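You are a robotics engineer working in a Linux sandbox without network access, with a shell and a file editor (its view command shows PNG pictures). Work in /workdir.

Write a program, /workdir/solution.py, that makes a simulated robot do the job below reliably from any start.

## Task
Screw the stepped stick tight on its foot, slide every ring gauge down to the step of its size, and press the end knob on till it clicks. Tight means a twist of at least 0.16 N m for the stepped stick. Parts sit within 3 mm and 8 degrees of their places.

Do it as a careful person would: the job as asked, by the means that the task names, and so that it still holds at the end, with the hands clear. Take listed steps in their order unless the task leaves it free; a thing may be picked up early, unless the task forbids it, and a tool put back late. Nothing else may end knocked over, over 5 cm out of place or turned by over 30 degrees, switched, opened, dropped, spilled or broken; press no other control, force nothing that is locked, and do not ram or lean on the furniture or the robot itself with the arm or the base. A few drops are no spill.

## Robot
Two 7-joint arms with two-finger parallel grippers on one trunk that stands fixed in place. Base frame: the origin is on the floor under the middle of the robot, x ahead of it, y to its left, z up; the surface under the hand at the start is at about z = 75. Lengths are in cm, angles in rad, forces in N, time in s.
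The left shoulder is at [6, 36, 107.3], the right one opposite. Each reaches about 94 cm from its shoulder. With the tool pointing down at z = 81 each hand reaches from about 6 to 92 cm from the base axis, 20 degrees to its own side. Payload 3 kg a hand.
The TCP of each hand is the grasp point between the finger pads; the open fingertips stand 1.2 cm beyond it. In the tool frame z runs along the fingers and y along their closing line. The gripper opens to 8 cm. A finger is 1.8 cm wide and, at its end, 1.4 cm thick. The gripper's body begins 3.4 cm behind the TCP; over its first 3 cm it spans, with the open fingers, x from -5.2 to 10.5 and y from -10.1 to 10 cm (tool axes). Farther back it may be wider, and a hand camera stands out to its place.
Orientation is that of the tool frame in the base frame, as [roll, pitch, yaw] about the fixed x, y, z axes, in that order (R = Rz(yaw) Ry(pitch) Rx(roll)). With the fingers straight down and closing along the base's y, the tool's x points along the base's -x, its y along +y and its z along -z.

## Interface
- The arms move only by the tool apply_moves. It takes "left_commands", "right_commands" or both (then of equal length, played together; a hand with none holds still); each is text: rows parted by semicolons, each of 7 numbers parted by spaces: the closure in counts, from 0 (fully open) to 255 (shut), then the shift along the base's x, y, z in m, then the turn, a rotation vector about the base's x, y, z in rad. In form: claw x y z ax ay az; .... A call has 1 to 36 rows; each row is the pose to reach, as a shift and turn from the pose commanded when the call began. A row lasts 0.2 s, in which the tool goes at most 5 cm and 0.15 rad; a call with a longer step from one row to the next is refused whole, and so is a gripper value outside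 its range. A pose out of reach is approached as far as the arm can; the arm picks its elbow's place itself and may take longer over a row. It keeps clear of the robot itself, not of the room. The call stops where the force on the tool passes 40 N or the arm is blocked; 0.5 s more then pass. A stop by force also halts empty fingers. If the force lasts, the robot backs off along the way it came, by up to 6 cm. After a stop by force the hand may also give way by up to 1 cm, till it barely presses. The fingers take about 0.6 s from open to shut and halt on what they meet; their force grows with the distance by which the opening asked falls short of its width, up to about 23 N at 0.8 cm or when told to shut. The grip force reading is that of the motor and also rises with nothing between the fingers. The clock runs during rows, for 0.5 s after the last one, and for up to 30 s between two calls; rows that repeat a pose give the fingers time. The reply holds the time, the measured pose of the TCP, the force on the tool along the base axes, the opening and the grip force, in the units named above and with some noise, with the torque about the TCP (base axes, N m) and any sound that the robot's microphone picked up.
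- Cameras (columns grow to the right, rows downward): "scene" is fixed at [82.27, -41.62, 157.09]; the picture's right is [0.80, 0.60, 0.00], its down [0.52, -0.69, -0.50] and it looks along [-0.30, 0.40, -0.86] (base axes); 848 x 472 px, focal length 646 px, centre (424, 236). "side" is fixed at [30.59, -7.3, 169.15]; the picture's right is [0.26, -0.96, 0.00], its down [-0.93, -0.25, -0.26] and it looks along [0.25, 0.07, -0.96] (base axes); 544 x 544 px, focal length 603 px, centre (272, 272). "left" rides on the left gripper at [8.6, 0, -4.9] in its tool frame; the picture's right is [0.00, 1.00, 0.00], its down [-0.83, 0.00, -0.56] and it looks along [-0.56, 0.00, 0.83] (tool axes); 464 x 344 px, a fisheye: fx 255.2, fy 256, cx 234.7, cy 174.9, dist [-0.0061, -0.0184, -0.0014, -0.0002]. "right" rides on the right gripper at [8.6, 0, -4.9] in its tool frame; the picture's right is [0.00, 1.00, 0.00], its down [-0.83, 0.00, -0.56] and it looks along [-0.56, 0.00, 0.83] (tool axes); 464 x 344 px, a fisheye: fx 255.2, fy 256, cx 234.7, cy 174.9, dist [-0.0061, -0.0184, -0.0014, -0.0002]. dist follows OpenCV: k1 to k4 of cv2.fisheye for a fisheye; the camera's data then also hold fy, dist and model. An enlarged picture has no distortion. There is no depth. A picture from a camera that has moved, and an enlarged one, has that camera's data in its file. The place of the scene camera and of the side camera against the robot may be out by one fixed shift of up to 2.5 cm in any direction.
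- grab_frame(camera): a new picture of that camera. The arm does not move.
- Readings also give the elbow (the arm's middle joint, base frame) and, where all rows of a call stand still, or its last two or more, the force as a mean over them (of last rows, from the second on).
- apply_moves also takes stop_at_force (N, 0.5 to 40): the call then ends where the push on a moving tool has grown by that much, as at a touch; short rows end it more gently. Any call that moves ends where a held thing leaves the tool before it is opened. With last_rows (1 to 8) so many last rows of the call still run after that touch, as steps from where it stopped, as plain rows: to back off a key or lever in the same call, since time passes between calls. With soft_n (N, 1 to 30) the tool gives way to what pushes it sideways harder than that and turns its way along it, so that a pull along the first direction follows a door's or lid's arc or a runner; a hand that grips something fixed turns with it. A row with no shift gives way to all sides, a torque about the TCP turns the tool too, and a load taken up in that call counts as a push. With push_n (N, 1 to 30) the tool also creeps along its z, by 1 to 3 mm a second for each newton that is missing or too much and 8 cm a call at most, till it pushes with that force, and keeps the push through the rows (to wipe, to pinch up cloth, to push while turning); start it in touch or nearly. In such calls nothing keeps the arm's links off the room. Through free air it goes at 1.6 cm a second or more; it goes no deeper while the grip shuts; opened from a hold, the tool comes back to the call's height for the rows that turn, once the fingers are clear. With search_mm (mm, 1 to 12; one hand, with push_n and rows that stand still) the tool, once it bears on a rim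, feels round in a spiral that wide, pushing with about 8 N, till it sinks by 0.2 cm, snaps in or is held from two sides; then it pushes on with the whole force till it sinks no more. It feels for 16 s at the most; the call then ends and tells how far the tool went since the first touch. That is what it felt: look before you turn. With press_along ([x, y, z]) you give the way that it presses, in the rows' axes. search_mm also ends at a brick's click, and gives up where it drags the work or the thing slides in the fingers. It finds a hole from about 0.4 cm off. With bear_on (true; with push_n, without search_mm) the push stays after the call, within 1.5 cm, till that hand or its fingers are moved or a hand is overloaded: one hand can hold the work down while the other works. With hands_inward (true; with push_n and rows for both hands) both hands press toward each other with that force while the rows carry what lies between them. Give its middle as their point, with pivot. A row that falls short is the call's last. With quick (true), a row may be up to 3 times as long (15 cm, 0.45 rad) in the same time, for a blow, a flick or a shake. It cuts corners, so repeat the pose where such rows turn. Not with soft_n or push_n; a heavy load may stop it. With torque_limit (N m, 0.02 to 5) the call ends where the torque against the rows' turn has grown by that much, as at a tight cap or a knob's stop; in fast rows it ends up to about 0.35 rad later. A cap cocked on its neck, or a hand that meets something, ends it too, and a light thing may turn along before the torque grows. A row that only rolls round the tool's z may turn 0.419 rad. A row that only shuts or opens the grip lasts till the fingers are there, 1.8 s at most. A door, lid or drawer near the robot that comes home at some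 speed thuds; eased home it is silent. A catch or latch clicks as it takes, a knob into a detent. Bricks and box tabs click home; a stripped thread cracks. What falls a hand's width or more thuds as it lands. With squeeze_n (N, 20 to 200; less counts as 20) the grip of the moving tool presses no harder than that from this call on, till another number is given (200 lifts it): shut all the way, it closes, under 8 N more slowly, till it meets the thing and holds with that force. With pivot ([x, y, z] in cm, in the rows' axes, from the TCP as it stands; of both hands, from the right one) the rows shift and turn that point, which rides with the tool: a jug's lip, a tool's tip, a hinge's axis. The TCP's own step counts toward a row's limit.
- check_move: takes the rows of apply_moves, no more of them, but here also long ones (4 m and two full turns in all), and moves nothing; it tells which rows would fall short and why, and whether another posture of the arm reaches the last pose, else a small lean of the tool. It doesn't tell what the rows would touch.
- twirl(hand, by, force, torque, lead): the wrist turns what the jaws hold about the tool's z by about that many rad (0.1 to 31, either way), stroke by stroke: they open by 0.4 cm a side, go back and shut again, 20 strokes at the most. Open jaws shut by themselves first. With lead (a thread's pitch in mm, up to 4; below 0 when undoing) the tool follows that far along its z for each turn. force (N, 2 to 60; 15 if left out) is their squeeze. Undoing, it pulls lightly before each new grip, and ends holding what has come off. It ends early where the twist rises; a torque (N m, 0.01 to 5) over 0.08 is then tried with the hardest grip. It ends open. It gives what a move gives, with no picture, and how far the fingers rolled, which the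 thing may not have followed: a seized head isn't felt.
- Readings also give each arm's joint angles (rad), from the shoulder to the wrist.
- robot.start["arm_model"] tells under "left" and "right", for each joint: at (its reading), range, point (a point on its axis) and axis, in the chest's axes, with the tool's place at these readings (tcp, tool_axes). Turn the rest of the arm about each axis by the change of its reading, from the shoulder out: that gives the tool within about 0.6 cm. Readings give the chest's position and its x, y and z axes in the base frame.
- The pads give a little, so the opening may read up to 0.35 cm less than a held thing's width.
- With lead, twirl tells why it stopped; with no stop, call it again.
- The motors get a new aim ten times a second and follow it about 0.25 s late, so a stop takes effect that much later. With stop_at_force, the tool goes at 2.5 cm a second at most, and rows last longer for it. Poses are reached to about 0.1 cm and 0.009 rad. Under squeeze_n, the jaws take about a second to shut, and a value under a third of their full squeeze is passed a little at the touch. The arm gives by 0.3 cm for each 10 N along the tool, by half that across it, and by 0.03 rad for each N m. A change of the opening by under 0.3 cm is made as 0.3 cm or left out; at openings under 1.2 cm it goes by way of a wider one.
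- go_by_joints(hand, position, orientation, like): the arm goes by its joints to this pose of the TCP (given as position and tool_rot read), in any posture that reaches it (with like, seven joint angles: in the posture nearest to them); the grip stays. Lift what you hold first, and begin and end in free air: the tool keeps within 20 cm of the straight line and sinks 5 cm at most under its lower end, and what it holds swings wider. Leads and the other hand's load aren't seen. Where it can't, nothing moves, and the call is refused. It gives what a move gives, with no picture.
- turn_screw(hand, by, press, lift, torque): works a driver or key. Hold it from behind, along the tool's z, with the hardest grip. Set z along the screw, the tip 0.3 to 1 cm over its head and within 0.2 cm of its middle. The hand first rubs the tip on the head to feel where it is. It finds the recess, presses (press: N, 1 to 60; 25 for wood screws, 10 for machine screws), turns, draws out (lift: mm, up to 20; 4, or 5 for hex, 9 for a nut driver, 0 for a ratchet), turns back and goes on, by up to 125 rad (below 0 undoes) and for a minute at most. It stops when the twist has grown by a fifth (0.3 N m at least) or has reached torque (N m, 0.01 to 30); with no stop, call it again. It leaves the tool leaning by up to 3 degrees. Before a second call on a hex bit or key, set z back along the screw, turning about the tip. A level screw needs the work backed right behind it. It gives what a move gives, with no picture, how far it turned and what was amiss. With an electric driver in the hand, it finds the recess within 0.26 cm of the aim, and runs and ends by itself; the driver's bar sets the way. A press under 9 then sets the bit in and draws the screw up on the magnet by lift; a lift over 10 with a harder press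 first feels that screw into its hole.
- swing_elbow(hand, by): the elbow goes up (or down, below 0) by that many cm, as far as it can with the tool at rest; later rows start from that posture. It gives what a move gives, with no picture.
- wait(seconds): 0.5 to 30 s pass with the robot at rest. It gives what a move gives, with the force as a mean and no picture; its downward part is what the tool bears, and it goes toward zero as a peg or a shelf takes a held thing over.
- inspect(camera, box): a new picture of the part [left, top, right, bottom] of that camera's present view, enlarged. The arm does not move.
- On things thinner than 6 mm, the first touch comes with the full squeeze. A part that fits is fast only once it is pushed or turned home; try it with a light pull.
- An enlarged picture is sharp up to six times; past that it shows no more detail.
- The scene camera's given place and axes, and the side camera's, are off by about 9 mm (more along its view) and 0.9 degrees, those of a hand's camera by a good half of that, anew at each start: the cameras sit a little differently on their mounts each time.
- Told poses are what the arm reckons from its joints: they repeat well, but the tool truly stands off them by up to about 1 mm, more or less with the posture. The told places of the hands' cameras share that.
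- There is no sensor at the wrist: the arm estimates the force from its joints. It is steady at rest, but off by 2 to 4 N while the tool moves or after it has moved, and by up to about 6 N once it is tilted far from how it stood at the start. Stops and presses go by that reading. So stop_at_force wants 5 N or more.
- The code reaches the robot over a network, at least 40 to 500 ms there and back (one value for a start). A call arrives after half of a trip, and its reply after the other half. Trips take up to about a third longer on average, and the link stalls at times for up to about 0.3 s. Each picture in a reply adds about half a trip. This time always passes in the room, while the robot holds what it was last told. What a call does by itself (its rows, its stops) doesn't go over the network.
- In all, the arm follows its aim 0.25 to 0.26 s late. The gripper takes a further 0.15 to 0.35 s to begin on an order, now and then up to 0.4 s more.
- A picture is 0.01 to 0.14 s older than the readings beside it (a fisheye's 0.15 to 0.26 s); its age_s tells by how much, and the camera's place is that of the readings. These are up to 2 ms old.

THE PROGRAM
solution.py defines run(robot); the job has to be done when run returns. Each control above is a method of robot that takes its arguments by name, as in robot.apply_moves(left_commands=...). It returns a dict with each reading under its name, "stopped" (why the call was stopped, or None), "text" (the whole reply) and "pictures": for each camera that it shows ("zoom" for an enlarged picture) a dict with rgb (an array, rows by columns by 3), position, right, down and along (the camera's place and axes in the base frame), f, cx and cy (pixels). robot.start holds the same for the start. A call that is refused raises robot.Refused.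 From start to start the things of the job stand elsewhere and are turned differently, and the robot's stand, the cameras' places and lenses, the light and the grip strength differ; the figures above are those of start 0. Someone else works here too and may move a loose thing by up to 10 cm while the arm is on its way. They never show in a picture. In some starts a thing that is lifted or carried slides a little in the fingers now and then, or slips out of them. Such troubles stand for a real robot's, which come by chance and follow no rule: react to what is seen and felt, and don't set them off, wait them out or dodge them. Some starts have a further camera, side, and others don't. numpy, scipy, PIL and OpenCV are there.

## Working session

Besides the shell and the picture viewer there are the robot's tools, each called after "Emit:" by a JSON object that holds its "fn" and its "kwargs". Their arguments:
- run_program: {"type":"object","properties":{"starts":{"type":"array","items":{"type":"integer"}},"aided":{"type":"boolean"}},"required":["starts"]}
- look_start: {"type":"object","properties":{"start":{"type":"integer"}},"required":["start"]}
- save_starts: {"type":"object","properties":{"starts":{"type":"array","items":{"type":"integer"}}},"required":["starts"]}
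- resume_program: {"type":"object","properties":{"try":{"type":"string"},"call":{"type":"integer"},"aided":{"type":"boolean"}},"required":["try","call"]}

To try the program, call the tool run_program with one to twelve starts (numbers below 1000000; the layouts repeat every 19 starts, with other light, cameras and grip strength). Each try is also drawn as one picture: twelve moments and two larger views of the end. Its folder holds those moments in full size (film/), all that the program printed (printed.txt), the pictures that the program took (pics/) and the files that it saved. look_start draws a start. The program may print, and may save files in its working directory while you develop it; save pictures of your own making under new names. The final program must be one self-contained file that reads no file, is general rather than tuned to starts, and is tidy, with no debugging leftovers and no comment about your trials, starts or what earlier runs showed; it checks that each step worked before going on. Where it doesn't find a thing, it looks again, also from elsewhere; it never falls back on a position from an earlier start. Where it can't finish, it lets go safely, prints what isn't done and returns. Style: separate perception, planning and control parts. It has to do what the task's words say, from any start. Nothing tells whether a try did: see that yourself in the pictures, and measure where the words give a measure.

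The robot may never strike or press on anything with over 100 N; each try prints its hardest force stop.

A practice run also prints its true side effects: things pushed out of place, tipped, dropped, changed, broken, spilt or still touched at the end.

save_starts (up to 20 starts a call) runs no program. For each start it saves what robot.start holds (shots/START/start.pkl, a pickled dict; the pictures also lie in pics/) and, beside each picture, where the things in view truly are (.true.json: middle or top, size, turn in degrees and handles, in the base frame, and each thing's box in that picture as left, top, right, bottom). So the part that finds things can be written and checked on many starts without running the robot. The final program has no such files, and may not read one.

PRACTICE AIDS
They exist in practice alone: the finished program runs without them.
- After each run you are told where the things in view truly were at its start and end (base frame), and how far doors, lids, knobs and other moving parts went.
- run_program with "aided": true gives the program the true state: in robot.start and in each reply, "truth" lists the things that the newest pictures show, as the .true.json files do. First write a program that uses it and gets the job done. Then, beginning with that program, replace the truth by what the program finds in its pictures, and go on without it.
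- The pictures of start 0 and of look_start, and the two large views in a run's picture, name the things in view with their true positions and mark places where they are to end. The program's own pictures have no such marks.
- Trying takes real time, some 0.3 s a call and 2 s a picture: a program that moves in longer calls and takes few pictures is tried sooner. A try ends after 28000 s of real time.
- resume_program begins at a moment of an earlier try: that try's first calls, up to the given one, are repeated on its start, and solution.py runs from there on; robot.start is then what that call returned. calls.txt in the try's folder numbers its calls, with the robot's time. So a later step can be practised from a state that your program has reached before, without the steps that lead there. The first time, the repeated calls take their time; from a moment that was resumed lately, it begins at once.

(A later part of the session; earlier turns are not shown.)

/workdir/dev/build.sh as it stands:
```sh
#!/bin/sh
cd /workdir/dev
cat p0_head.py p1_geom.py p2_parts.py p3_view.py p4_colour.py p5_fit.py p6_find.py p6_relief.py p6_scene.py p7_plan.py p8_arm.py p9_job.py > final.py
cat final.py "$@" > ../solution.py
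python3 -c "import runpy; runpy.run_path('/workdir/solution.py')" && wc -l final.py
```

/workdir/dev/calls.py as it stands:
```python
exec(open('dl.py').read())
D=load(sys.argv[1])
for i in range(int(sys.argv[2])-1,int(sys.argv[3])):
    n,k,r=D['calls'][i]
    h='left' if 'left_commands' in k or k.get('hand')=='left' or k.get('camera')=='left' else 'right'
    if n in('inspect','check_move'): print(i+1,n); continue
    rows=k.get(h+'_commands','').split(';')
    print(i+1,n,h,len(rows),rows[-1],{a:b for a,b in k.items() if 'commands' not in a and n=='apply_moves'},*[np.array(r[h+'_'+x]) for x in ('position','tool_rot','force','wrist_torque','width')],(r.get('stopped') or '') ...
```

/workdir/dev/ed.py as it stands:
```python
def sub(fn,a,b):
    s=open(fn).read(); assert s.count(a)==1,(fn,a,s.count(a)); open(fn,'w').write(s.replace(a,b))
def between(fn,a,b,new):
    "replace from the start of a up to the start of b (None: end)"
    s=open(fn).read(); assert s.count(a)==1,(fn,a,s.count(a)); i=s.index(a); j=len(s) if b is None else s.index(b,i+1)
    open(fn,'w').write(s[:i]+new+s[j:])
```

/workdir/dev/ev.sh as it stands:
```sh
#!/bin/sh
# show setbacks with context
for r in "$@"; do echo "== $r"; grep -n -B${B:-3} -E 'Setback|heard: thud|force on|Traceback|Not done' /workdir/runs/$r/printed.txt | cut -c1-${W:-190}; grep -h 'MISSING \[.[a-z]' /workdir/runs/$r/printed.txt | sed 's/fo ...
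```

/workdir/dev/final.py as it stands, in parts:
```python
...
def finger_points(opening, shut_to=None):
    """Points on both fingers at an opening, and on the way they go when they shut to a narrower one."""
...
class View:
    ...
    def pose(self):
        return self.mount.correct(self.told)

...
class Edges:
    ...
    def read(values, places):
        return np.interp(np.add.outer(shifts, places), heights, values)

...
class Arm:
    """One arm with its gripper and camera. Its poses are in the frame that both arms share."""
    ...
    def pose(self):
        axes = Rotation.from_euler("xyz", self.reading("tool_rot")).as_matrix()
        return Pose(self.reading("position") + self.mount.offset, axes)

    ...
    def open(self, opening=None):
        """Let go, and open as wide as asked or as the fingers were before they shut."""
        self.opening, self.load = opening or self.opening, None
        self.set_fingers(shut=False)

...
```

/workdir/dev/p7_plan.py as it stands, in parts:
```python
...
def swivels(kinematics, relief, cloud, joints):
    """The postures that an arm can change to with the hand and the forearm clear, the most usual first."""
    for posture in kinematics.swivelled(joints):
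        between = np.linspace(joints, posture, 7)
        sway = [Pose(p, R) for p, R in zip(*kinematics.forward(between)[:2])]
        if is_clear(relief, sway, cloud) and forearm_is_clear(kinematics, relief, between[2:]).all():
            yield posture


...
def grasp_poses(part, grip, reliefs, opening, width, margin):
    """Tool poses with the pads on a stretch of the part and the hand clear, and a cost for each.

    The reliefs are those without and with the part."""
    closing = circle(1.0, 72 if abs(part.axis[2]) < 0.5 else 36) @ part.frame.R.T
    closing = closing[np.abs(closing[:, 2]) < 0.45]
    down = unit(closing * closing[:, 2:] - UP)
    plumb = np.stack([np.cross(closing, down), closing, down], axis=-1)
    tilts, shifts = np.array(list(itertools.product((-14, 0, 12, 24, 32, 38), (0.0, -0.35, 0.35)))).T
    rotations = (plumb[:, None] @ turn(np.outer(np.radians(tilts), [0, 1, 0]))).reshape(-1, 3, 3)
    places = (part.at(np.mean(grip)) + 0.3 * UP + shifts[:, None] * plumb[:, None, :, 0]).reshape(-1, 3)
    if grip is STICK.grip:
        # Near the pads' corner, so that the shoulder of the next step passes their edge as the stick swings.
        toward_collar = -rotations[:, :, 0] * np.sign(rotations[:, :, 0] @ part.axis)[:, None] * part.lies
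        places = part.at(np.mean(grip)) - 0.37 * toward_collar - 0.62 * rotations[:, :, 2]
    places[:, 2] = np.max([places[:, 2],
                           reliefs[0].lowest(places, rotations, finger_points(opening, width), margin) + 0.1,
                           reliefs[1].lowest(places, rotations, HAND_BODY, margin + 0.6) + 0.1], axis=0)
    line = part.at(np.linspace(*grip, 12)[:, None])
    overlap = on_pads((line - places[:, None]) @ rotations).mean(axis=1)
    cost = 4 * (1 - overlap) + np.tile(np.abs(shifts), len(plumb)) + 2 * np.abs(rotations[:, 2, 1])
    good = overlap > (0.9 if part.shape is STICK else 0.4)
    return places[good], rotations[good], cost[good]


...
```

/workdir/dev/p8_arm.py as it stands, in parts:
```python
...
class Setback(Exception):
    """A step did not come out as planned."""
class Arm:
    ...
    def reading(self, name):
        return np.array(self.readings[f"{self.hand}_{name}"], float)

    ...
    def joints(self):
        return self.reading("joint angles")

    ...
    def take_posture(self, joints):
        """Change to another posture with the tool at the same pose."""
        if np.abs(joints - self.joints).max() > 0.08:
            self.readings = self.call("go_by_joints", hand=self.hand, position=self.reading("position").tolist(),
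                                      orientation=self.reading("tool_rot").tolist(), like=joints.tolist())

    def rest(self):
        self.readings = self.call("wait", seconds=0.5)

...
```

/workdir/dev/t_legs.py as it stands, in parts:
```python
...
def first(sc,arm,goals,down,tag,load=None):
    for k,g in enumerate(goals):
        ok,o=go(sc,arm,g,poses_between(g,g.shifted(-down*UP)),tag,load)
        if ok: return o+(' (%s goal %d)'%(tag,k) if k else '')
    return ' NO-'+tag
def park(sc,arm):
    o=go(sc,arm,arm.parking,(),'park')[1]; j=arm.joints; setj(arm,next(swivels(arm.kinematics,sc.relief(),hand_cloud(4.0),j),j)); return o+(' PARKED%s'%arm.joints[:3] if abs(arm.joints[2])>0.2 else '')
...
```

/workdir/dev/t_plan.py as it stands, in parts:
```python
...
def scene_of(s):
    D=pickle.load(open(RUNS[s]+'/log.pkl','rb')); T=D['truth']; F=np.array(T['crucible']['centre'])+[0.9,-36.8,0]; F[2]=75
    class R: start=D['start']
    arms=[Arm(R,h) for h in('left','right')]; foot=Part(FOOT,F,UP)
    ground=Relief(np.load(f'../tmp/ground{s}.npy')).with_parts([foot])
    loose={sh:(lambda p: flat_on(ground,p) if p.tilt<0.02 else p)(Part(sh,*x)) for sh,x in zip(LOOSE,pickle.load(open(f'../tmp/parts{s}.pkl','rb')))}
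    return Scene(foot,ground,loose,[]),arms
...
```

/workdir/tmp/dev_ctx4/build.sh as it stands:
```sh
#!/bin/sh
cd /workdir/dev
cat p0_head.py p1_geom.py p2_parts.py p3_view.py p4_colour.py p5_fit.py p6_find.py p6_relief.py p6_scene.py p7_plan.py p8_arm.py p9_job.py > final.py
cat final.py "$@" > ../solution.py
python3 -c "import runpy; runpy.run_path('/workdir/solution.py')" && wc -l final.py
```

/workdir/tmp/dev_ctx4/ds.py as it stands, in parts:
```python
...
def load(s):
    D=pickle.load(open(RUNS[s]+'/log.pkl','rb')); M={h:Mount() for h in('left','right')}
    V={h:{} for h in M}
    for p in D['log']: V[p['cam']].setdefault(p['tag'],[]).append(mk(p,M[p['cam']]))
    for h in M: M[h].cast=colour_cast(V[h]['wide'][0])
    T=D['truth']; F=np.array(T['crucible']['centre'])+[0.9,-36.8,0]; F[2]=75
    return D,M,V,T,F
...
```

```bash
cd /workdir/dev; cat t_plan.py; python3 t_plan.py > /workdir/tmp/plan_before.txt 2>&1; cut -c1-230 /workdir/tmp/plan_before.txt
```

```text
import os; os.environ['OMP_NUM_THREADS']=os.environ['OPENBLAS_NUM_THREADS']='1'
from ds import *
exec(open('p8_arm.py').read())
from multiprocessing import Pool
cv2.setNumThreads(1)
def scene_of(s):
    D=pickle.load(open(RUNS[s]+'/log.pkl','rb')); T=D['truth']; F=np.array(T['crucible']['centre'])+[0.9,-36.8,0]; F[2]=75
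    class R: start=D['start']
    arms=[Arm(R,h) for h in('left','right')]; foot=Part(FOOT,F,UP)
    ground=Relief(np.load(f'../tmp/ground{s}.npy')).with_parts([foot])
    loose={sh:(lambda p: flat_on(ground,p) if p.tilt<0.02 else p)(Part(sh,*x)) for sh,x in zip(LOOSE,pickle.load(open(f'../tmp/parts{s}.pkl','rb')))}
    return Scene(foot,ground,loose,[]),arms
def d(g): return f"{g.arm.hand[0]}{np.degrees(g.pose.swing_and_twist()[1]):.0f}/{np.degrees(held_tilt(g.held)):.0f} c{g.cost:.1f}"
def one(s):
    sc,arms=scene_of(s); t=time.time(); line=f'{s:2d} '
    G=[g for g in plan_grasps(sc,arms,sc.loose[STICK])[:12] if can_be_erected(sc,g)]
    line+='stick '+(d(G[0]) if G else 'NO '+str([d(g) for g in plan_grasps(sc,arms,sc.loose[STICK],grip=STICK_BALANCE)[:1]]))
    P=plan_tightening(sc,arms); line+=' tight '+(f"{P[0][0].hand[0]}{np.degrees(P[0][1][0].swing_and_twist()[1]):.0f}x{len(P[0][1])}" if P else 'NO')
    built=replace(sc,loose={k:v for k,v in sc.loose.items() if k is not STICK},stand=[sc.place_of(STICK)])
    for sh in LOOSE[1:]:
        p=sc.loose[sh]; G=plan_grasps(built,arms,p,best_tilt(sh)); ok=[g for g in G[:10] if can_be_seated(built,g)]
        line+=f' |{sh.name[:3]}'+(f'({sc.off_foot(p):.0f})' if sc.off_foot(p)<12 else '')+' '
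        if ok: line+=d(ok[0])+(f' d{seating(built,ok[0].held,ok[0].opening,np.zeros(1))[2][0]:.1f}' if sh in RINGS[:3] else '')
        else:
            line+=('RELOC '+d(G[0]) if G else 'NONE')
            G=plan_grasps(sc,arms,p); line+=' early '+(d(G[0]) if G else 'NONE!!')
        built.stand=built.stand+[sc.place_of(sh)]; del built.loose[sh]
    return line+' %.0fs'%(time.time()-t)
if __name__=='__main__':
    for line in Pool(2).imap(one,[int(a) for a in sys.argv[1:]] or sorted(RUNS)): print(line)
 1 stick l34/-96 c0.2 tight r-4x21 |blu(4) l-153/28 c6.3 d3.1 |ora l-70/38 c1.5 d0.3 |gre l10/38 c1.5 d0.0 |pur r-20/38 c1.5 |yel r-10/38 c1.4 |red l-0/38 c1.4 |tea r60/38 c1.5 |end l-0/0 c0.1 6s
 2 stick NO ['l44/96 c0.5'] tight l36x21 |blu l20/38 c1.7 d1.9 |ora r60/38 c1.5 d0.3 |gre r60/38 c1.5 d0.0 |pur r60/38 c1.5 |yel r175/33 c1.4 |red r-60/38 c1.6 |tea l-70/38 c1.5 |end(9) l-0/0 c0.3 7s
 3 stick NO ['l116/-101 c0.5'] tight r-4x21 |blu(5) RELOC r120/21 c3.3 early l78/5 c2.4 |ora l20/38 c1.5 d0.3 |gre r-20/32 c2.7 d3.2 |pur r50/38 c1.4 |yel r100/38 c1.6 |red r80/32 c2.5 |tea r-10/38 c1.6 |end(8) l-160/0 c0.8 6s
 4 stick l-31/-96 c0.2 tight l26x21 |blu r50/38 c1.4 d1.9 |ora(10) l-80/38 c1.8 d0.3 |gre(9) r-10/38 c1.7 d0.0 |pur r-60/38 c1.6 |yel l10/38 c1.4 |red(10) r20/12 c2.5 |tea(11) r20/12 c2.9 |end l-110/0 c0.3 5s
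 5 stick l132/-90 c0.5 tight l26x21 |blu l60/38 c1.9 d1.9 |ora r40/38 c1.4 d0.3 |gre(10) l-0/38 c1.9 d0.0 |pur r133/45 c0.7 |yel(11) r20/12 c2.7 |red(11) r10/12 c2.5 |tea(9) r-20/38 c1.5 |end(8) r20/0 c0.4 5s
 6 stick l103/-90 c0.4 tight l36x21 |blu l20/38 c1.5 d1.9 |ora l-70/38 c1.5 d0.3 |gre(11) l-70/38 c1.5 d0.0 |pur l20/38 c1.7 |yel(9) r-0/38 c1.8 |red(12) r-89/80 c2.7 |tea(10) l-101/32 c1.2 |end l-90/0 c0.2 6s
 7 stick NO ['l64/-90 c0.3'] tight r-4x21 |blu(9) l-80/38 c1.5 d1.9 |ora l10/38 c1.9 d0.3 |gre l30/38 c1.5 d0.0 |pur r14/47 c2.9 |yel(12) l-70/38 c1.5 |red(10) l10/38 c1.8 |tea r150/38 c1.8 |end(12) l-30/0 c0.8 6s
 8 stick l144/96 c0.6 tight l36x21 |blu r50/38 c1.4 d1.9 |ora(11) RELOC l40/12 c3.2 early l40/12 c2.5 |gre r-10/38 c1.7 d0.0 |pur r50/38 c1.5 |yel r-20/38 c1.5 |red r50/38 c1.5 |tea l10/38 c1.4 |end l-0/0 c0.1 7s
 9 stick l67/101 c0.3 tight r-4x21 |blu(9) l20/38 c1.5 d1.9 |ora l20/38 c1.5 d0.3 |gre r70/38 c1.5 d0.0 |pur r-20/38 c1.5 |yel(10) l40/12 c2.7 |red(4) l-147/19 c3.3 |tea r-60/38 c1.6 |end l-20/0 c0.4 6s
10 stick NO ['l-2/-96 c0.1'] tight l36x21 |blu r50/38 c1.4 d1.9 |ora r70/38 c1.5 d0.3 |gre(5) RELOC l14/-4 c4.5 early l-16/-7 c2.0 |pur(6) r-60/-14 c7.4 |yel l30/38 c1.5 |red r-0/38 c1.4 |tea l20/38 c1.5 |end r20/24 c1.2 6s
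11 stick l24/-101 c1.6 tight r-4x21 |blu(10) l20/38 c1.5 d1.9 |ora(9) RELOC l80/12 c6.9 early l60/0 c5.4 |gre r-20/38 c1.5 d0.0 |pur l20/38 c1.5 |yel(8) l20/38 c1.6 |red r-1/61 c2.2 |tea r60/38 c1.5 |end l176/-58 c3.4 5s
13 stick NO ['l-31/96 c0.6'] tight r-4x21 |blu RELOC r20/32 c1.7 early r150/0 c1.6 |ora r-30/38 c1.5 d0.3 |gre r-10/38 c1.9 d0.0 |pur(9) l-130/24 c2.6 |yel r70/38 c1.5 |red l20/38 c1.5 |tea r-20/38 c1.5 |end l-10/0 c0.0 7s
14 stick NO ['l72/-90 c0.9'] tight l26x21 |blu r70/38 c1.5 d1.9 |ora(7) l-70/38 c2.2 d0.2 |gre r-10/38 c1.5 d0.0 |pur r-20/38 c1.5 |yel r-12/74 c1.7 |red(12) l10/38 c1.4 |tea r-10/38 c1.9 |end l-20/38 c2.0 6s
15 stick NO ['r-109/-96 c1.2'] tight l26x21 |blu(9) r-10/38 c1.8 d1.9 |ora r-91/28 c2.1 d0.6 |gre r50/38 c1.4 d0.0 |pur r110/38 c1.6 |yel(9) r104/35 c3.0 |red r-10/38 c1.7 |tea r-10/38 c1.5 |end r10/0 c0.0 6s
18 stick r-140/85 c0.6 tight l16x21 |blu r60/38 c1.5 d1.9 |ora l-20/38 c1.7 d0.3 |gre(10) r-20/38 c1.5 d0.0 |pur(12) r-10/38 c1.6 |yel r40/38 c1.4 |red(10) r-0/38 c1.9 |tea r40/38 c1.4 |end(4) r-10/12 c3.4 6s
19 stick l24/-90 c0.2 tight l26x21 |blu r-30/38 c1.5 d1.9 |ora l10/38 c1.7 d0.3 |gre r-10/32 c1.7 d3.2 |pur(9) l10/38 c1.7 |yel r-10/32 c1.7 |red(5) l41/29 c6.6 |tea(8) r-20/38 c1.6 |end l-140/0 c0.4 5s
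```

```bash
cd /workdir/dev; python3 - <<'E'
from ed import *
sub('p7_plan.py','''    """The postures that an arm can change to with the hand and the forearm clear, the most usual first."""
    for posture''','''    """The postures that an arm can change to with the hand and the forearm clear, the most usual first.

    There are none while the first and the third joint are in line."""
    if abs(joints[1]) < 0.1:
        return
    for posture''')
sub('p8_arm.py','''orientation=self.reading("tool_rot").tolist(), like=joints.tolist())
''','''orientation=self.reading("tool_rot").tolist(), like=joints.tolist())
            if self.readings["stopped"] or np.abs(joints - self.joints).max() > 0.2:
                raise Setback(f"the {self.hand} arm did not take the posture asked")
''')
sub('p7_plan.py','finger_points(opening, width), margin) + 0.1,','finger_points(opening, width), margin) + 0.17,')
E
python3 t_plan.py > /workdir/tmp/plan_after.txt 2>&1; cut -c1-230 /workdir/tmp/plan_after.txt; ./ev.sh 031_start43 030_start38
```

```text
 1 stick l34/-96 c0.2 tight r-4x21 |blu(4) RELOC l-163/28 c5.7 early l-24/-1 c2.4 |ora l-70/38 c1.8 d0.2 |gre l-10/32 c1.6 d3.1 |pur r20/32 c1.6 |yel r10/32 c1.6 |red l-10/32 c1.6 |tea r50/32 c1.7 |end l-0/0 c0.1 6s
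 2 stick NO ['l44/96 c0.5'] tight l36x21 |blu l20/38 c2.0 d1.8 |ora r60/38 c1.8 d0.2 |gre r50/32 c1.7 d3.1 |pur r-10/32 c1.7 |yel r-5/23 c1.6 |red r-70/32 c1.9 |tea l10/32 c1.7 |end(9) l-0/0 c0.3 6s
 3 stick NO ['l116/-101 c0.5'] tight r-4x21 |blu(5) RELOC r120/21 c3.7 early l89/5 c2.7 |ora l20/38 c1.9 d0.2 |gre r-20/32 c2.7 d3.1 |pur r60/32 c1.7 |yel r100/32 c1.9 |red r80/32 c2.8 |tea r-10/32 c1.9 |end(8) l-160/0 c0.8 6s
 4 stick l-31/-96 c0.2 tight l26x21 |blu r50/38 c1.8 d1.8 |ora(10) l-80/38 c2.2 d0.2 |gre(9) r-10/32 c1.9 d3.1 |pur r-60/32 c1.9 |yel l-20/32 c1.6 |red(10) r20/12 c2.8 |tea(11) r20/12 c3.2 |end l-110/0 c0.3 5s
 5 stick l132/-90 c0.5 tight l26x21 |blu l60/38 c2.3 d1.8 |ora r40/38 c1.7 d0.2 |gre(10) l-10/32 c2.1 d3.1 |pur r133/45 c0.7 |yel(11) r20/12 c3.0 |red(11) r-0/24 c2.7 |tea(9) r-20/32 c1.7 |end(8) r20/0 c0.4 5s
 6 stick l103/-90 c0.4 tight l36x21 |blu l20/38 c1.9 d1.8 |ora l-70/38 c1.8 d0.2 |gre(11) l-70/38 c1.8 d0.0 |pur l10/32 c1.9 |yel(9) r10/32 c2.1 |red(12) r-88/80 c3.3 |tea(10) l-101/32 c1.6 |end l-90/0 c0.2 6s
 7 stick NO ['l64/-90 c0.3'] tight r-4x21 |blu(9) l-80/38 c1.9 d1.8 |ora l10/38 c2.2 d0.2 |gre l30/32 c1.8 d3.1 |pur r14/47 c3.2 |yel(12) l20/32 c1.7 |red(10) l-0/32 c2.1 |tea r160/32 c2.1 |end(12) l-30/0 c0.8 6s
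 8 stick l144/96 c0.6 tight l36x21 |blu r50/38 c1.8 d1.8 |ora(11) RELOC l40/12 c3.5 early l40/12 c2.9 |gre r-10/32 c2.0 d3.1 |pur r80/32 c1.8 |yel r-20/32 c1.7 |red r50/32 c1.7 |tea l-0/32 c1.7 |end l-0/0 c0.1 7s
 9 stick l67/101 c0.3 tight r-4x21 |blu(9) l20/38 c1.8 d1.8 |ora l20/38 c1.8 d0.2 |gre r60/32 c1.7 d3.1 |pur r-30/32 c1.8 |yel(10) l40/12 c3.0 |red(4) l-147/19 c3.6 |tea r-60/32 c1.9 |end l-20/0 c0.4 6s
10 stick NO ['l-2/-96 c0.1'] tight l36x21 |blu r50/38 c1.8 d1.8 |ora r70/38 c1.8 d0.2 |gre(5) RELOC l14/-4 c4.9 early l-16/-7 c2.3 |pur(6) r-60/-14 c7.7 |yel l-70/32 c1.8 |red r10/32 c1.6 |tea l10/32 c1.7 |end r20/24 c1.2 6s
11 stick l24/-101 c1.6 tight r-4x21 |blu(10) l20/38 c1.8 d1.8 |ora(9) RELOC l80/12 c6.9 early l60/0 c5.4 |gre r-20/32 c1.7 d3.1 |pur l20/32 c1.7 |yel(8) l10/32 c1.8 |red r-1/61 c2.2 |tea r60/32 c1.7 |end l176/-58 c3.4 5s
13 stick NO ['l-31/96 c0.6'] tight r-4x21 |blu RELOC r20/32 c1.7 early r150/0 c1.9 |ora r-30/38 c1.8 d0.2 |gre r-10/32 c2.1 d3.1 |pur(9) l-130/24 c2.9 |yel r60/32 c1.7 |red l20/32 c1.7 |tea r-20/32 c1.7 |end l-10/0 c0.0 7s
14 stick NO ['l72/-90 c0.9'] tight l26x21 |blu r70/38 c1.8 d1.8 |ora(7) l-70/38 c2.5 d0.2 |gre r-0/32 c1.7 d3.1 |pur r-10/32 c1.7 |yel r-12/74 c1.7 |red(12) l10/32 c1.7 |tea r-0/32 c2.1 |end l-20/38 c2.0 6s
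15 stick NO ['r-109/-96 c1.2'] tight l26x21 |blu(9) r-10/38 c2.2 d1.8 |ora r-91/28 c2.5 d0.6 |gre r40/32 c1.7 d3.1 |pur r110/32 c1.9 |yel(9) r104/35 c3.3 |red r-10/32 c1.9 |tea r10/32 c1.6 |end r10/0 c0.0 6s
18 stick r-140/85 c0.6 tight l16x21 |blu r60/38 c1.8 d1.8 |ora l-20/38 c2.1 d0.2 |gre(10) r-20/32 c1.7 d3.1 |pur(12) r-10/32 c1.8 |yel r60/32 c1.7 |red(10) r10/32 c2.1 |tea r50/32 c1.7 |end(4) r-10/12 c3.4 6s
19 stick l24/-90 c0.2 tight l26x21 |blu r-30/38 c1.8 d1.8 |ora l10/38 c2.0 d0.2 |gre r-10/32 c1.7 d3.1 |pur(9) l10/32 c1.9 |yel r-10/32 c1.7 |red(5) l-95/-7 c7.0 |tea(8) r-10/32 c1.8 |end l-140/0 c0.4 5s
== 031_start43
49-  585 #247 slide_on_ring yellow ring gauge
50-  594 #249 take_posture right [0.01 1.03 0.57] -> [-0.18  1.19  0.88] at [75. -4. 80.]
51-  597 #252    find_again p70 yellow 0.00 moved[0. 0. 0.] tilt 0.0 err[-2.12 -7.89  0.05] tilt 0/0
52:Setback: the yellow ring gauge is not where it was.
--
72-  757 #342 take_posture right [-0.97  0.71  1.44] -> [-0.44  0.22  0.76] at [ 64. -15. 105.]
73-  760 #343 take_posture right [-0.42  0.22  0.74] -> [0.13 0.17 0.16] at [ 64. -15. 105.]
74-  769 #348    find_again p104 teal r 0.80 moved[ 0.02 -0.01  0.  ] tilt 0.0 err[-0.03 -0.01  0.05] tilt 0/0
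75:  775 #351     apply_moves stopped in row 1 (right hand): the force on the tool passed its limit at 40 N (the readings are from after the stop); the commanded pose is now the measured one
  842 #386 END pics 110 cpu 67 elbow ymax 53 ymin -53 zmin 112
== 030_start38
26-  419 #178    has_turned p61 (np.False_, 0.93)
27-  419 #178 slide_on_ring blue ring gauge
28-  439 #185    find_again p62 blue r 0.71 moved[-0.   -0.14  0.  ] tilt 0.0 err[ 0.   -0.03  0.05] tilt 0/0
29:  443 #187     apply_moves stopped in row 8 (right hand): the force on the tool passed its limit at 40 N (the readings are from after the stop); the commanded pose is now the measured one
30:Setback: the right arm was stopped: stopped in row 8 (right hand): the force on the tool passed its limit at 40 N (the readings are from after the stop); the commanded pose is now the mea
--
56-  674 #310    find_on_stick p104 green  0.84 over 0.04 err[0.04 0.02 0.09] tilt 2/1
57-  674 #310 slide_on_ring purple ring gauge
58-  692 #318    find_again p105 purple 0.00 moved[0. 0. 0.] tilt 0.0 err[-6.79 -2.17  0.05] tilt 0/0
59:Setback: the purple ring gauge is not where it was.
--
90-  935 #447      down 2.30 of 3.57 TOUCH F [ 1.6  0.8 -0.1] over 1.35
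91-  945 #452    find_on_stick p147 teal r 0.85 over 0.06 err[0.03 0.03 0.11] tilt 2/1
92-  945 #452 put_on_knob 
93:Setback: the end knob is not to be seen.
  750 #367    read_scene p135 MISSING ['end knob']
 1071 #516 END pics 170 cpu 110 elbow ymax 44 ymin -48 zmin 117
```

```bash
cd /workdir/dev; cat > t_45.py <<'E'
from t_legs import *
import pickle
D=pickle.load(open('/workdir/runs/031_start45/log.pkl','rb'))
class R: start=D['start']
sc,_=scene_of(7); arm=Arm(R,'right')
rd=[r for n,k,r in D['calls'][:79] if 't' in r][-1]; arm.readings=rd
print(arm.joints,arm.pose.p); print(park(sc,arm),arm.joints)
E
python3 t_45.py; python3 t_legs.py | cut -c1-400
```

```text
[ 0.86  0.34 -0.31  1.97  0.13  0.85  0.48] [57.49 -3.24 94.8 ]
 [park: cut 3/19 dj -0.5 dev 0.6] [ 0.02 -0.63 -0.01  2.39 -0.01  1.39  0.01]
1 [park: cut 4/19 dj -0.3 dev 0.1] NOGRASP-blu [park: cut 11/21 dj -0.6 dev 0.5] 10s
2 S12>0 11s
3 [park: cut 4/19 dj -0.3 dev 0.1] NOGRASP-blu 10s
4 [tea-take: cut 23/23 dj -0.2 dev 0.6] (tea grasp 2) PARKED[-2.08  0.94  2.42] 12s
5 NO-cal3 [yel-take: cut 0/24 dj -0.3 dev 0.5] (yel grasp 1) 11s
6 [st19: cut 16/34 dj -0.2 dev 0.1] [park: cut 4/20 dj -0.3 dev 0.2] 10s
7 [st19: cut 16/34 dj -0.2 dev 0.1] [park: cut 4/19 dj -0.3 dev 0.1] [park: cut 11/21 dj -0.6 dev 0.5] 10s
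8 NOGRASP-ora [park: cut 0/20 dj -0.7 dev 2.0] 11s
9 [park: cut 4/19 dj -0.3 dev 0.1] 10s
10 [park: cut 8/34 dj -0.3 dev 0.1] [park: cut 4/20 dj -0.3 dev 0.2] [park: cut 11/22 dj -1.0 dev 1.2] 10s
11 [park: cut 4/19 dj -0.3 dev 0.1] NOGRASP-ora 10s
13 [park: cut 4/19 dj -0.3 dev 0.1] NOGRASP-blu 11s
14 NO-cal3 10s
15 NO-cal3 10s
18 NO-cal3 10s
19 10s
```

```bash
cd /workdir/runs; ls 031_start43; grep -rl -i hardest . | head; cd ../dev; python3 calls.py 031_start43 346 354 | cut -c1-330; python3 calls.py 030_start38 184 190 | cut -c1-330; python3 - <<'E'
exec(open('/workdir/dev/dl.py').read())
D=load('031_start43'); print(D['calls'][350][2]['text'])
E
```

```text
calls.txt
film
film.png
log.pkl
pics
printed.txt
solution.py
./031_start42/solution.py
./027_start20/solution.py
./029_start30/solution.py
./027_start30/solution.py
./027_start26/solution.py
./024_start29/solution.py
./031_start45/solution.py
./031_start45/log.pkl
./027_start22/solution.py
./027_start29/solution.py
346 apply_moves right 24 128 -0.07434 0.05752 -0.24443 -0.94158 -0.55354 1.26414 {} [56.91 -9.32 80.53] [-3.14 -0.67 -0.35] [0.7 0.8 1. ] [ 0.15  0.22 -0.01] 4.03 
347 apply_moves right 3 161 0.00000 0.00000 0.00000 0.00000 0.00000 0.00000 {} [56.91 -9.32 80.53] [-3.14 -0.67 -0.35] [0.8 0.9 1. ] [ 0.16  0.22 -0.02] 2.92 
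348 inspect
349 apply_moves right 3 161 -0.00004 0.00021 -0.02053 -0.00106 0.00760 0.00209 {} [56.92 -9.25 78.52] [ 3.14 -0.66 -0.34] [ 0.6  0.6 -0.6] [ 0.08  0.04 -0.14] 2.92 
350 apply_moves right 11 161 -0.00014 -0.00049 -0.02043 0.00157 -0.00399 -0.00486 {'stop_at_force': 7} [56.9  -9.33 76.53] [-3.13 -0.66 -0.36] [0.5 0.1 2.8] [ 0.19 -0.1  -0.02] 2.92 
351 apply_moves right 3 255 0.00000 0.00000 0.00000 0.00000 0.00000 0.00000 {} [56.93 -9.38 76.52] [-3.14 -0.66 -0.36] [0.  1.9 0.5] [ 0.04 -0.07 -0.23] 1.66 stopped in row 1 (right hand): the force
352 apply_moves right 4 255 0.00000 0.00000 0.02000 0.00000 -0.00000 -0.00000 {} [56.88 -9.39 78.48] [-3.14 -0.66 -0.36] [-0.8  0.5  0. ] [ 0.15  0.12 -0.05] 1.61 
353 check_move
354 apply_moves right 14 255 0.08705 0.00772 0.15340 -0.00000 -0.00000 0.35379 {} [65.56 -8.59 93.83] [-3.14 -0.67 -0.  ] [-0.3  2.3  1.6] [-0.11  0.11 -0.17] 1.61 
184 apply_moves right 3 123 0.00000 0.00000 0.00000 0.00000 0.00000 0.00000 {} [ 50.46 -13.72  80.53] [-3.14 -0.67 -0.53] [0.6 0.2 0.6] [-0.13  0.22 -0.09] 4.1 
185 inspect
186 apply_moves right 3 123 0.00028 -0.00133 -0.02053 0.00299 0.00610 0.00103 {} [ 50.53 -13.82  78.5 ] [ 3.14 -0.66 -0.52] [1.4 0.8 1.9] [-0.15  0.25 -0.06] 4.1 
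187 apply_moves right 8 123 -0.00042 -0.00033 -0.02023 0.00097 -0.00082 0.00138 {'stop_at_force': 6} [ 50.54 -13.82  76.56] [ 3.14 -0.66 -0.52] [0.3 0.5 1.4] [-0.15  0.16 -0.15] 4.1 stopped in row 8 (right hand): the force
188 wait right 1  {} [ 50.53 -13.81  76.57] [ 3.14 -0.66 -0.52] [0.2 0.5 1.5] [-0.13  0.16 -0.17] 4.1 
189 apply_moves right 3 123 0.00000 0.00000 0.00000 0.00000 0.00000 0.00000 {} [ 50.53 -13.81  76.57] [ 3.14 -0.66 -0.52] [0.2 0.5 1.5] [-0.13  0.17 -0.18] 4.1 
190 apply_moves right 12 123 0.00000 0.00000 0.20430 -0.00000 -0.00000 -0.00000 {} [ 50.53 -13.78  97.01] [ 3.14 -0.66 -0.52] [ 0.4  0.7 -2.1] [-0.38 -0.06 -0.25] 4.1 
t: 774.7
left_position: [41.99, 35.99, 118.01]
left_tool_rot: [3.14, -0.005, 3.14]
left_force: [1.7, 1.2, 0.9]
left_mean force: [1.86, 1.64, 1.01]
left_wrist_torque: [-0.06, 0.3, 0.28]
left_width: 4.0
left_grasp_force: 0.2
left_joint angles: [0.122, -0.634, -0.093, 2.386, -0.058, 1.393, 0.056]
left_elbow: [-5.92, 38.21, 137.59]
right_position: [56.93, -9.38, 76.52]
right_tool_rot: [-3.138, -0.663, -0.356]
right_force: [0.0, 1.9, 0.5]
right_mean force: [-0.27, -0.28, 3.69]
right_wrist_torque: [0.04, -0.07, -0.23]
right_width: 1.66
right_grasp_force: 37.5
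right_joint angles: [0.862, 0.648, -0.368, 2.108, -1.527, 0.311, -0.716]
right_elbow: [24.59, -18.81, 127.89]
right joints allow a turn about the tool's z of: [2.793, -2.793]
chest position: [0.02, -0.01, 107.3]
chest axes: [[1.0, 0.0, 0.0], [0.0, 1.0, 0.0], [0.0, 0.0, 1.0]]
stops so far: 1, the hardest at 40 N
stopped in row 1 (right hand): the force on the tool passed its limit at 40 N (the readings are from after the stop); the commanded pose is now the measured one
```

```bash
cd /workdir/dev; python3 - <<'E'
from ed import *
sub('p7_plan.py','cost = 4 * (1 - overlap)','cost = 3 * (1 - overlap)')
sub('p7_plan.py','finger_points(opening, width), margin) + 0.17,','finger_points(opening, width), margin) + 0.18,')
E
python3 t_plan.py > /workdir/tmp/plan_after.txt 2>&1; cut -c1-230 /workdir/tmp/plan_after.txt
```

```text
 1 stick l34/-96 c0.2 tight r-4x21 |blu(4) l-163/28 c5.8 d3.2 |ora l-70/38 c1.4 d0.2 |gre l10/38 c1.4 d0.0 |pur r-20/38 c1.4 |yel r-10/38 c1.4 |red l-0/38 c1.3 |tea r60/38 c1.4 |end l-0/0 c0.1 6s
 2 stick NO ['l44/96 c0.5'] tight l36x21 |blu l20/38 c1.6 d1.8 |ora r60/38 c1.4 d0.2 |gre r60/38 c1.4 d0.0 |pur r-10/38 c1.4 |yel r175/33 c1.5 |red r-60/38 c1.5 |tea l10/38 c1.4 |end(9) l-0/0 c0.3 7s
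 3 stick NO ['l116/-101 c0.5'] tight r-4x21 |blu(5) RELOC r120/21 c3.3 early l78/5 c2.3 |ora l20/38 c1.4 d0.2 |gre r-20/32 c2.7 d3.1 |pur r50/38 c1.4 |yel r100/38 c1.5 |red r80/32 c2.2 |tea r-10/38 c1.6 |end(8) l-160/0 c0.8 6s
 4 stick l-31/-96 c0.2 tight l26x21 |blu r50/38 c1.4 d1.8 |ora(10) l-80/38 c1.7 d0.2 |gre(9) r-10/38 c1.6 d0.0 |pur r-60/38 c1.5 |yel l10/38 c1.4 |red(10) r20/12 c2.4 |tea(11) r20/12 c2.8 |end l-110/0 c0.3 5s
 5 stick l132/-90 c0.5 tight l26x21 |blu l60/38 c1.8 d1.8 |ora r40/38 c1.3 d0.2 |gre(10) l-0/38 c1.8 d0.0 |pur r133/45 c0.7 |yel(11) r20/12 c2.6 |red(11) r-0/24 c2.2 |tea(9) r-20/38 c1.4 |end(8) r20/0 c0.4 5s
 6 stick l103/-90 c0.4 tight l36x21 |blu l20/38 c1.4 d1.8 |ora l-70/38 c1.4 d0.2 |gre(11) l-70/38 c1.4 d0.0 |pur l20/38 c1.6 |yel(9) r-0/38 c1.8 |red(12) r-88/80 c3.2 |tea(10) l-101/32 c1.3 |end l-90/0 c0.2 6s
 7 stick NO ['l64/-90 c0.3'] tight r-4x21 |blu(9) l-80/38 c1.5 d1.8 |ora l10/38 c1.8 d0.2 |gre l30/38 c1.4 d0.0 |pur r14/47 c2.7 |yel(12) l-70/38 c1.4 |red(10) l10/38 c1.7 |tea r150/38 c1.7 |end(12) l-30/0 c0.8 6s
 8 stick l144/96 c0.6 tight l36x21 |blu r50/38 c1.4 d1.8 |ora(11) RELOC l40/12 c3.1 early l40/12 c2.5 |gre r-10/38 c1.6 d0.0 |pur r50/38 c1.4 |yel r-20/38 c1.4 |red r50/38 c1.4 |tea l10/38 c1.4 |end l-0/0 c0.1 8s
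 9 stick l67/101 c0.3 tight r-4x21 |blu(9) l20/38 c1.4 d1.8 |ora l20/38 c1.4 d0.2 |gre r70/38 c1.4 d0.0 |pur r-20/38 c1.4 |yel(10) l40/12 c2.6 |red(4) l-147/19 c3.2 |tea r-60/38 c1.5 |end l-20/0 c0.4 6s
10 stick NO ['l-2/-96 c0.1'] tight l36x21 |blu r50/38 c1.4 d1.8 |ora r70/38 c1.4 d0.2 |gre(5) RELOC l14/-4 c4.3 early l-16/-7 c1.8 |pur(6) r-60/-14 c7.1 |yel l30/38 c1.4 |red r-0/38 c1.3 |tea l20/38 c1.4 |end r20/24 c1.2 6s
11 stick l24/-101 c1.6 tight r-4x21 |blu(10) l20/38 c1.4 d1.8 |ora(9) RELOC l80/12 c6.3 early l60/0 c4.9 |gre r-20/38 c1.4 d0.0 |pur l20/38 c1.4 |yel(8) l20/38 c1.5 |red r-1/61 c2.2 |tea r60/38 c1.4 |end l176/-58 c3.4 5s
13 stick NO ['l-31/96 c0.6'] tight r-4x21 |blu RELOC r20/32 c1.6 early r150/0 c1.6 |ora r-30/38 c1.4 d0.2 |gre r-10/38 c1.8 d0.0 |pur(9) l-130/24 c2.5 |yel r70/38 c1.4 |red l20/38 c1.4 |tea r-20/38 c1.4 |end l-10/0 c0.0 7s
14 stick NO ['l72/-90 c0.9'] tight l26x21 |blu r70/38 c1.4 d1.8 |ora(7) l-70/38 c2.0 d0.2 |gre r-10/38 c1.4 d0.0 |pur r-20/38 c1.4 |yel r-12/74 c1.7 |red(12) l10/38 c1.4 |tea r-10/38 c1.8 |end l-20/38 c2.0 6s
15 stick NO ['r-109/-96 c1.2'] tight l26x21 |blu(9) r-10/38 c1.7 d1.8 |ora r-91/28 c2.1 d0.6 |gre r50/38 c1.4 d0.0 |pur r110/38 c1.6 |yel(9) r104/35 c2.8 |red r-10/38 c1.6 |tea r-10/38 c1.4 |end r10/0 c0.0 6s
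18 stick r-140/85 c0.6 tight l16x21 |blu r60/38 c1.4 d1.8 |ora l-20/38 c1.6 d0.2 |gre(10) r-20/38 c1.4 d0.0 |pur(12) r-10/38 c1.5 |yel r40/38 c1.3 |red(10) r-0/38 c1.8 |tea r40/38 c1.3 |end(4) r-10/12 c3.1 6s
19 stick l24/-90 c0.2 tight l26x21 |blu r-30/38 c1.4 d1.8 |ora l10/38 c1.6 d0.2 |gre r-10/32 c1.6 d3.1 |pur(9) l10/38 c1.6 |yel r-10/32 c1.6 |red(5) l-95/-7 c6.6 |tea(8) r-20/38 c1.5 |end l-140/0 c0.4 5s
```

```bash
cd /workdir/dev; ./build.sh wrap.py
```

```text
2261 final.py
```

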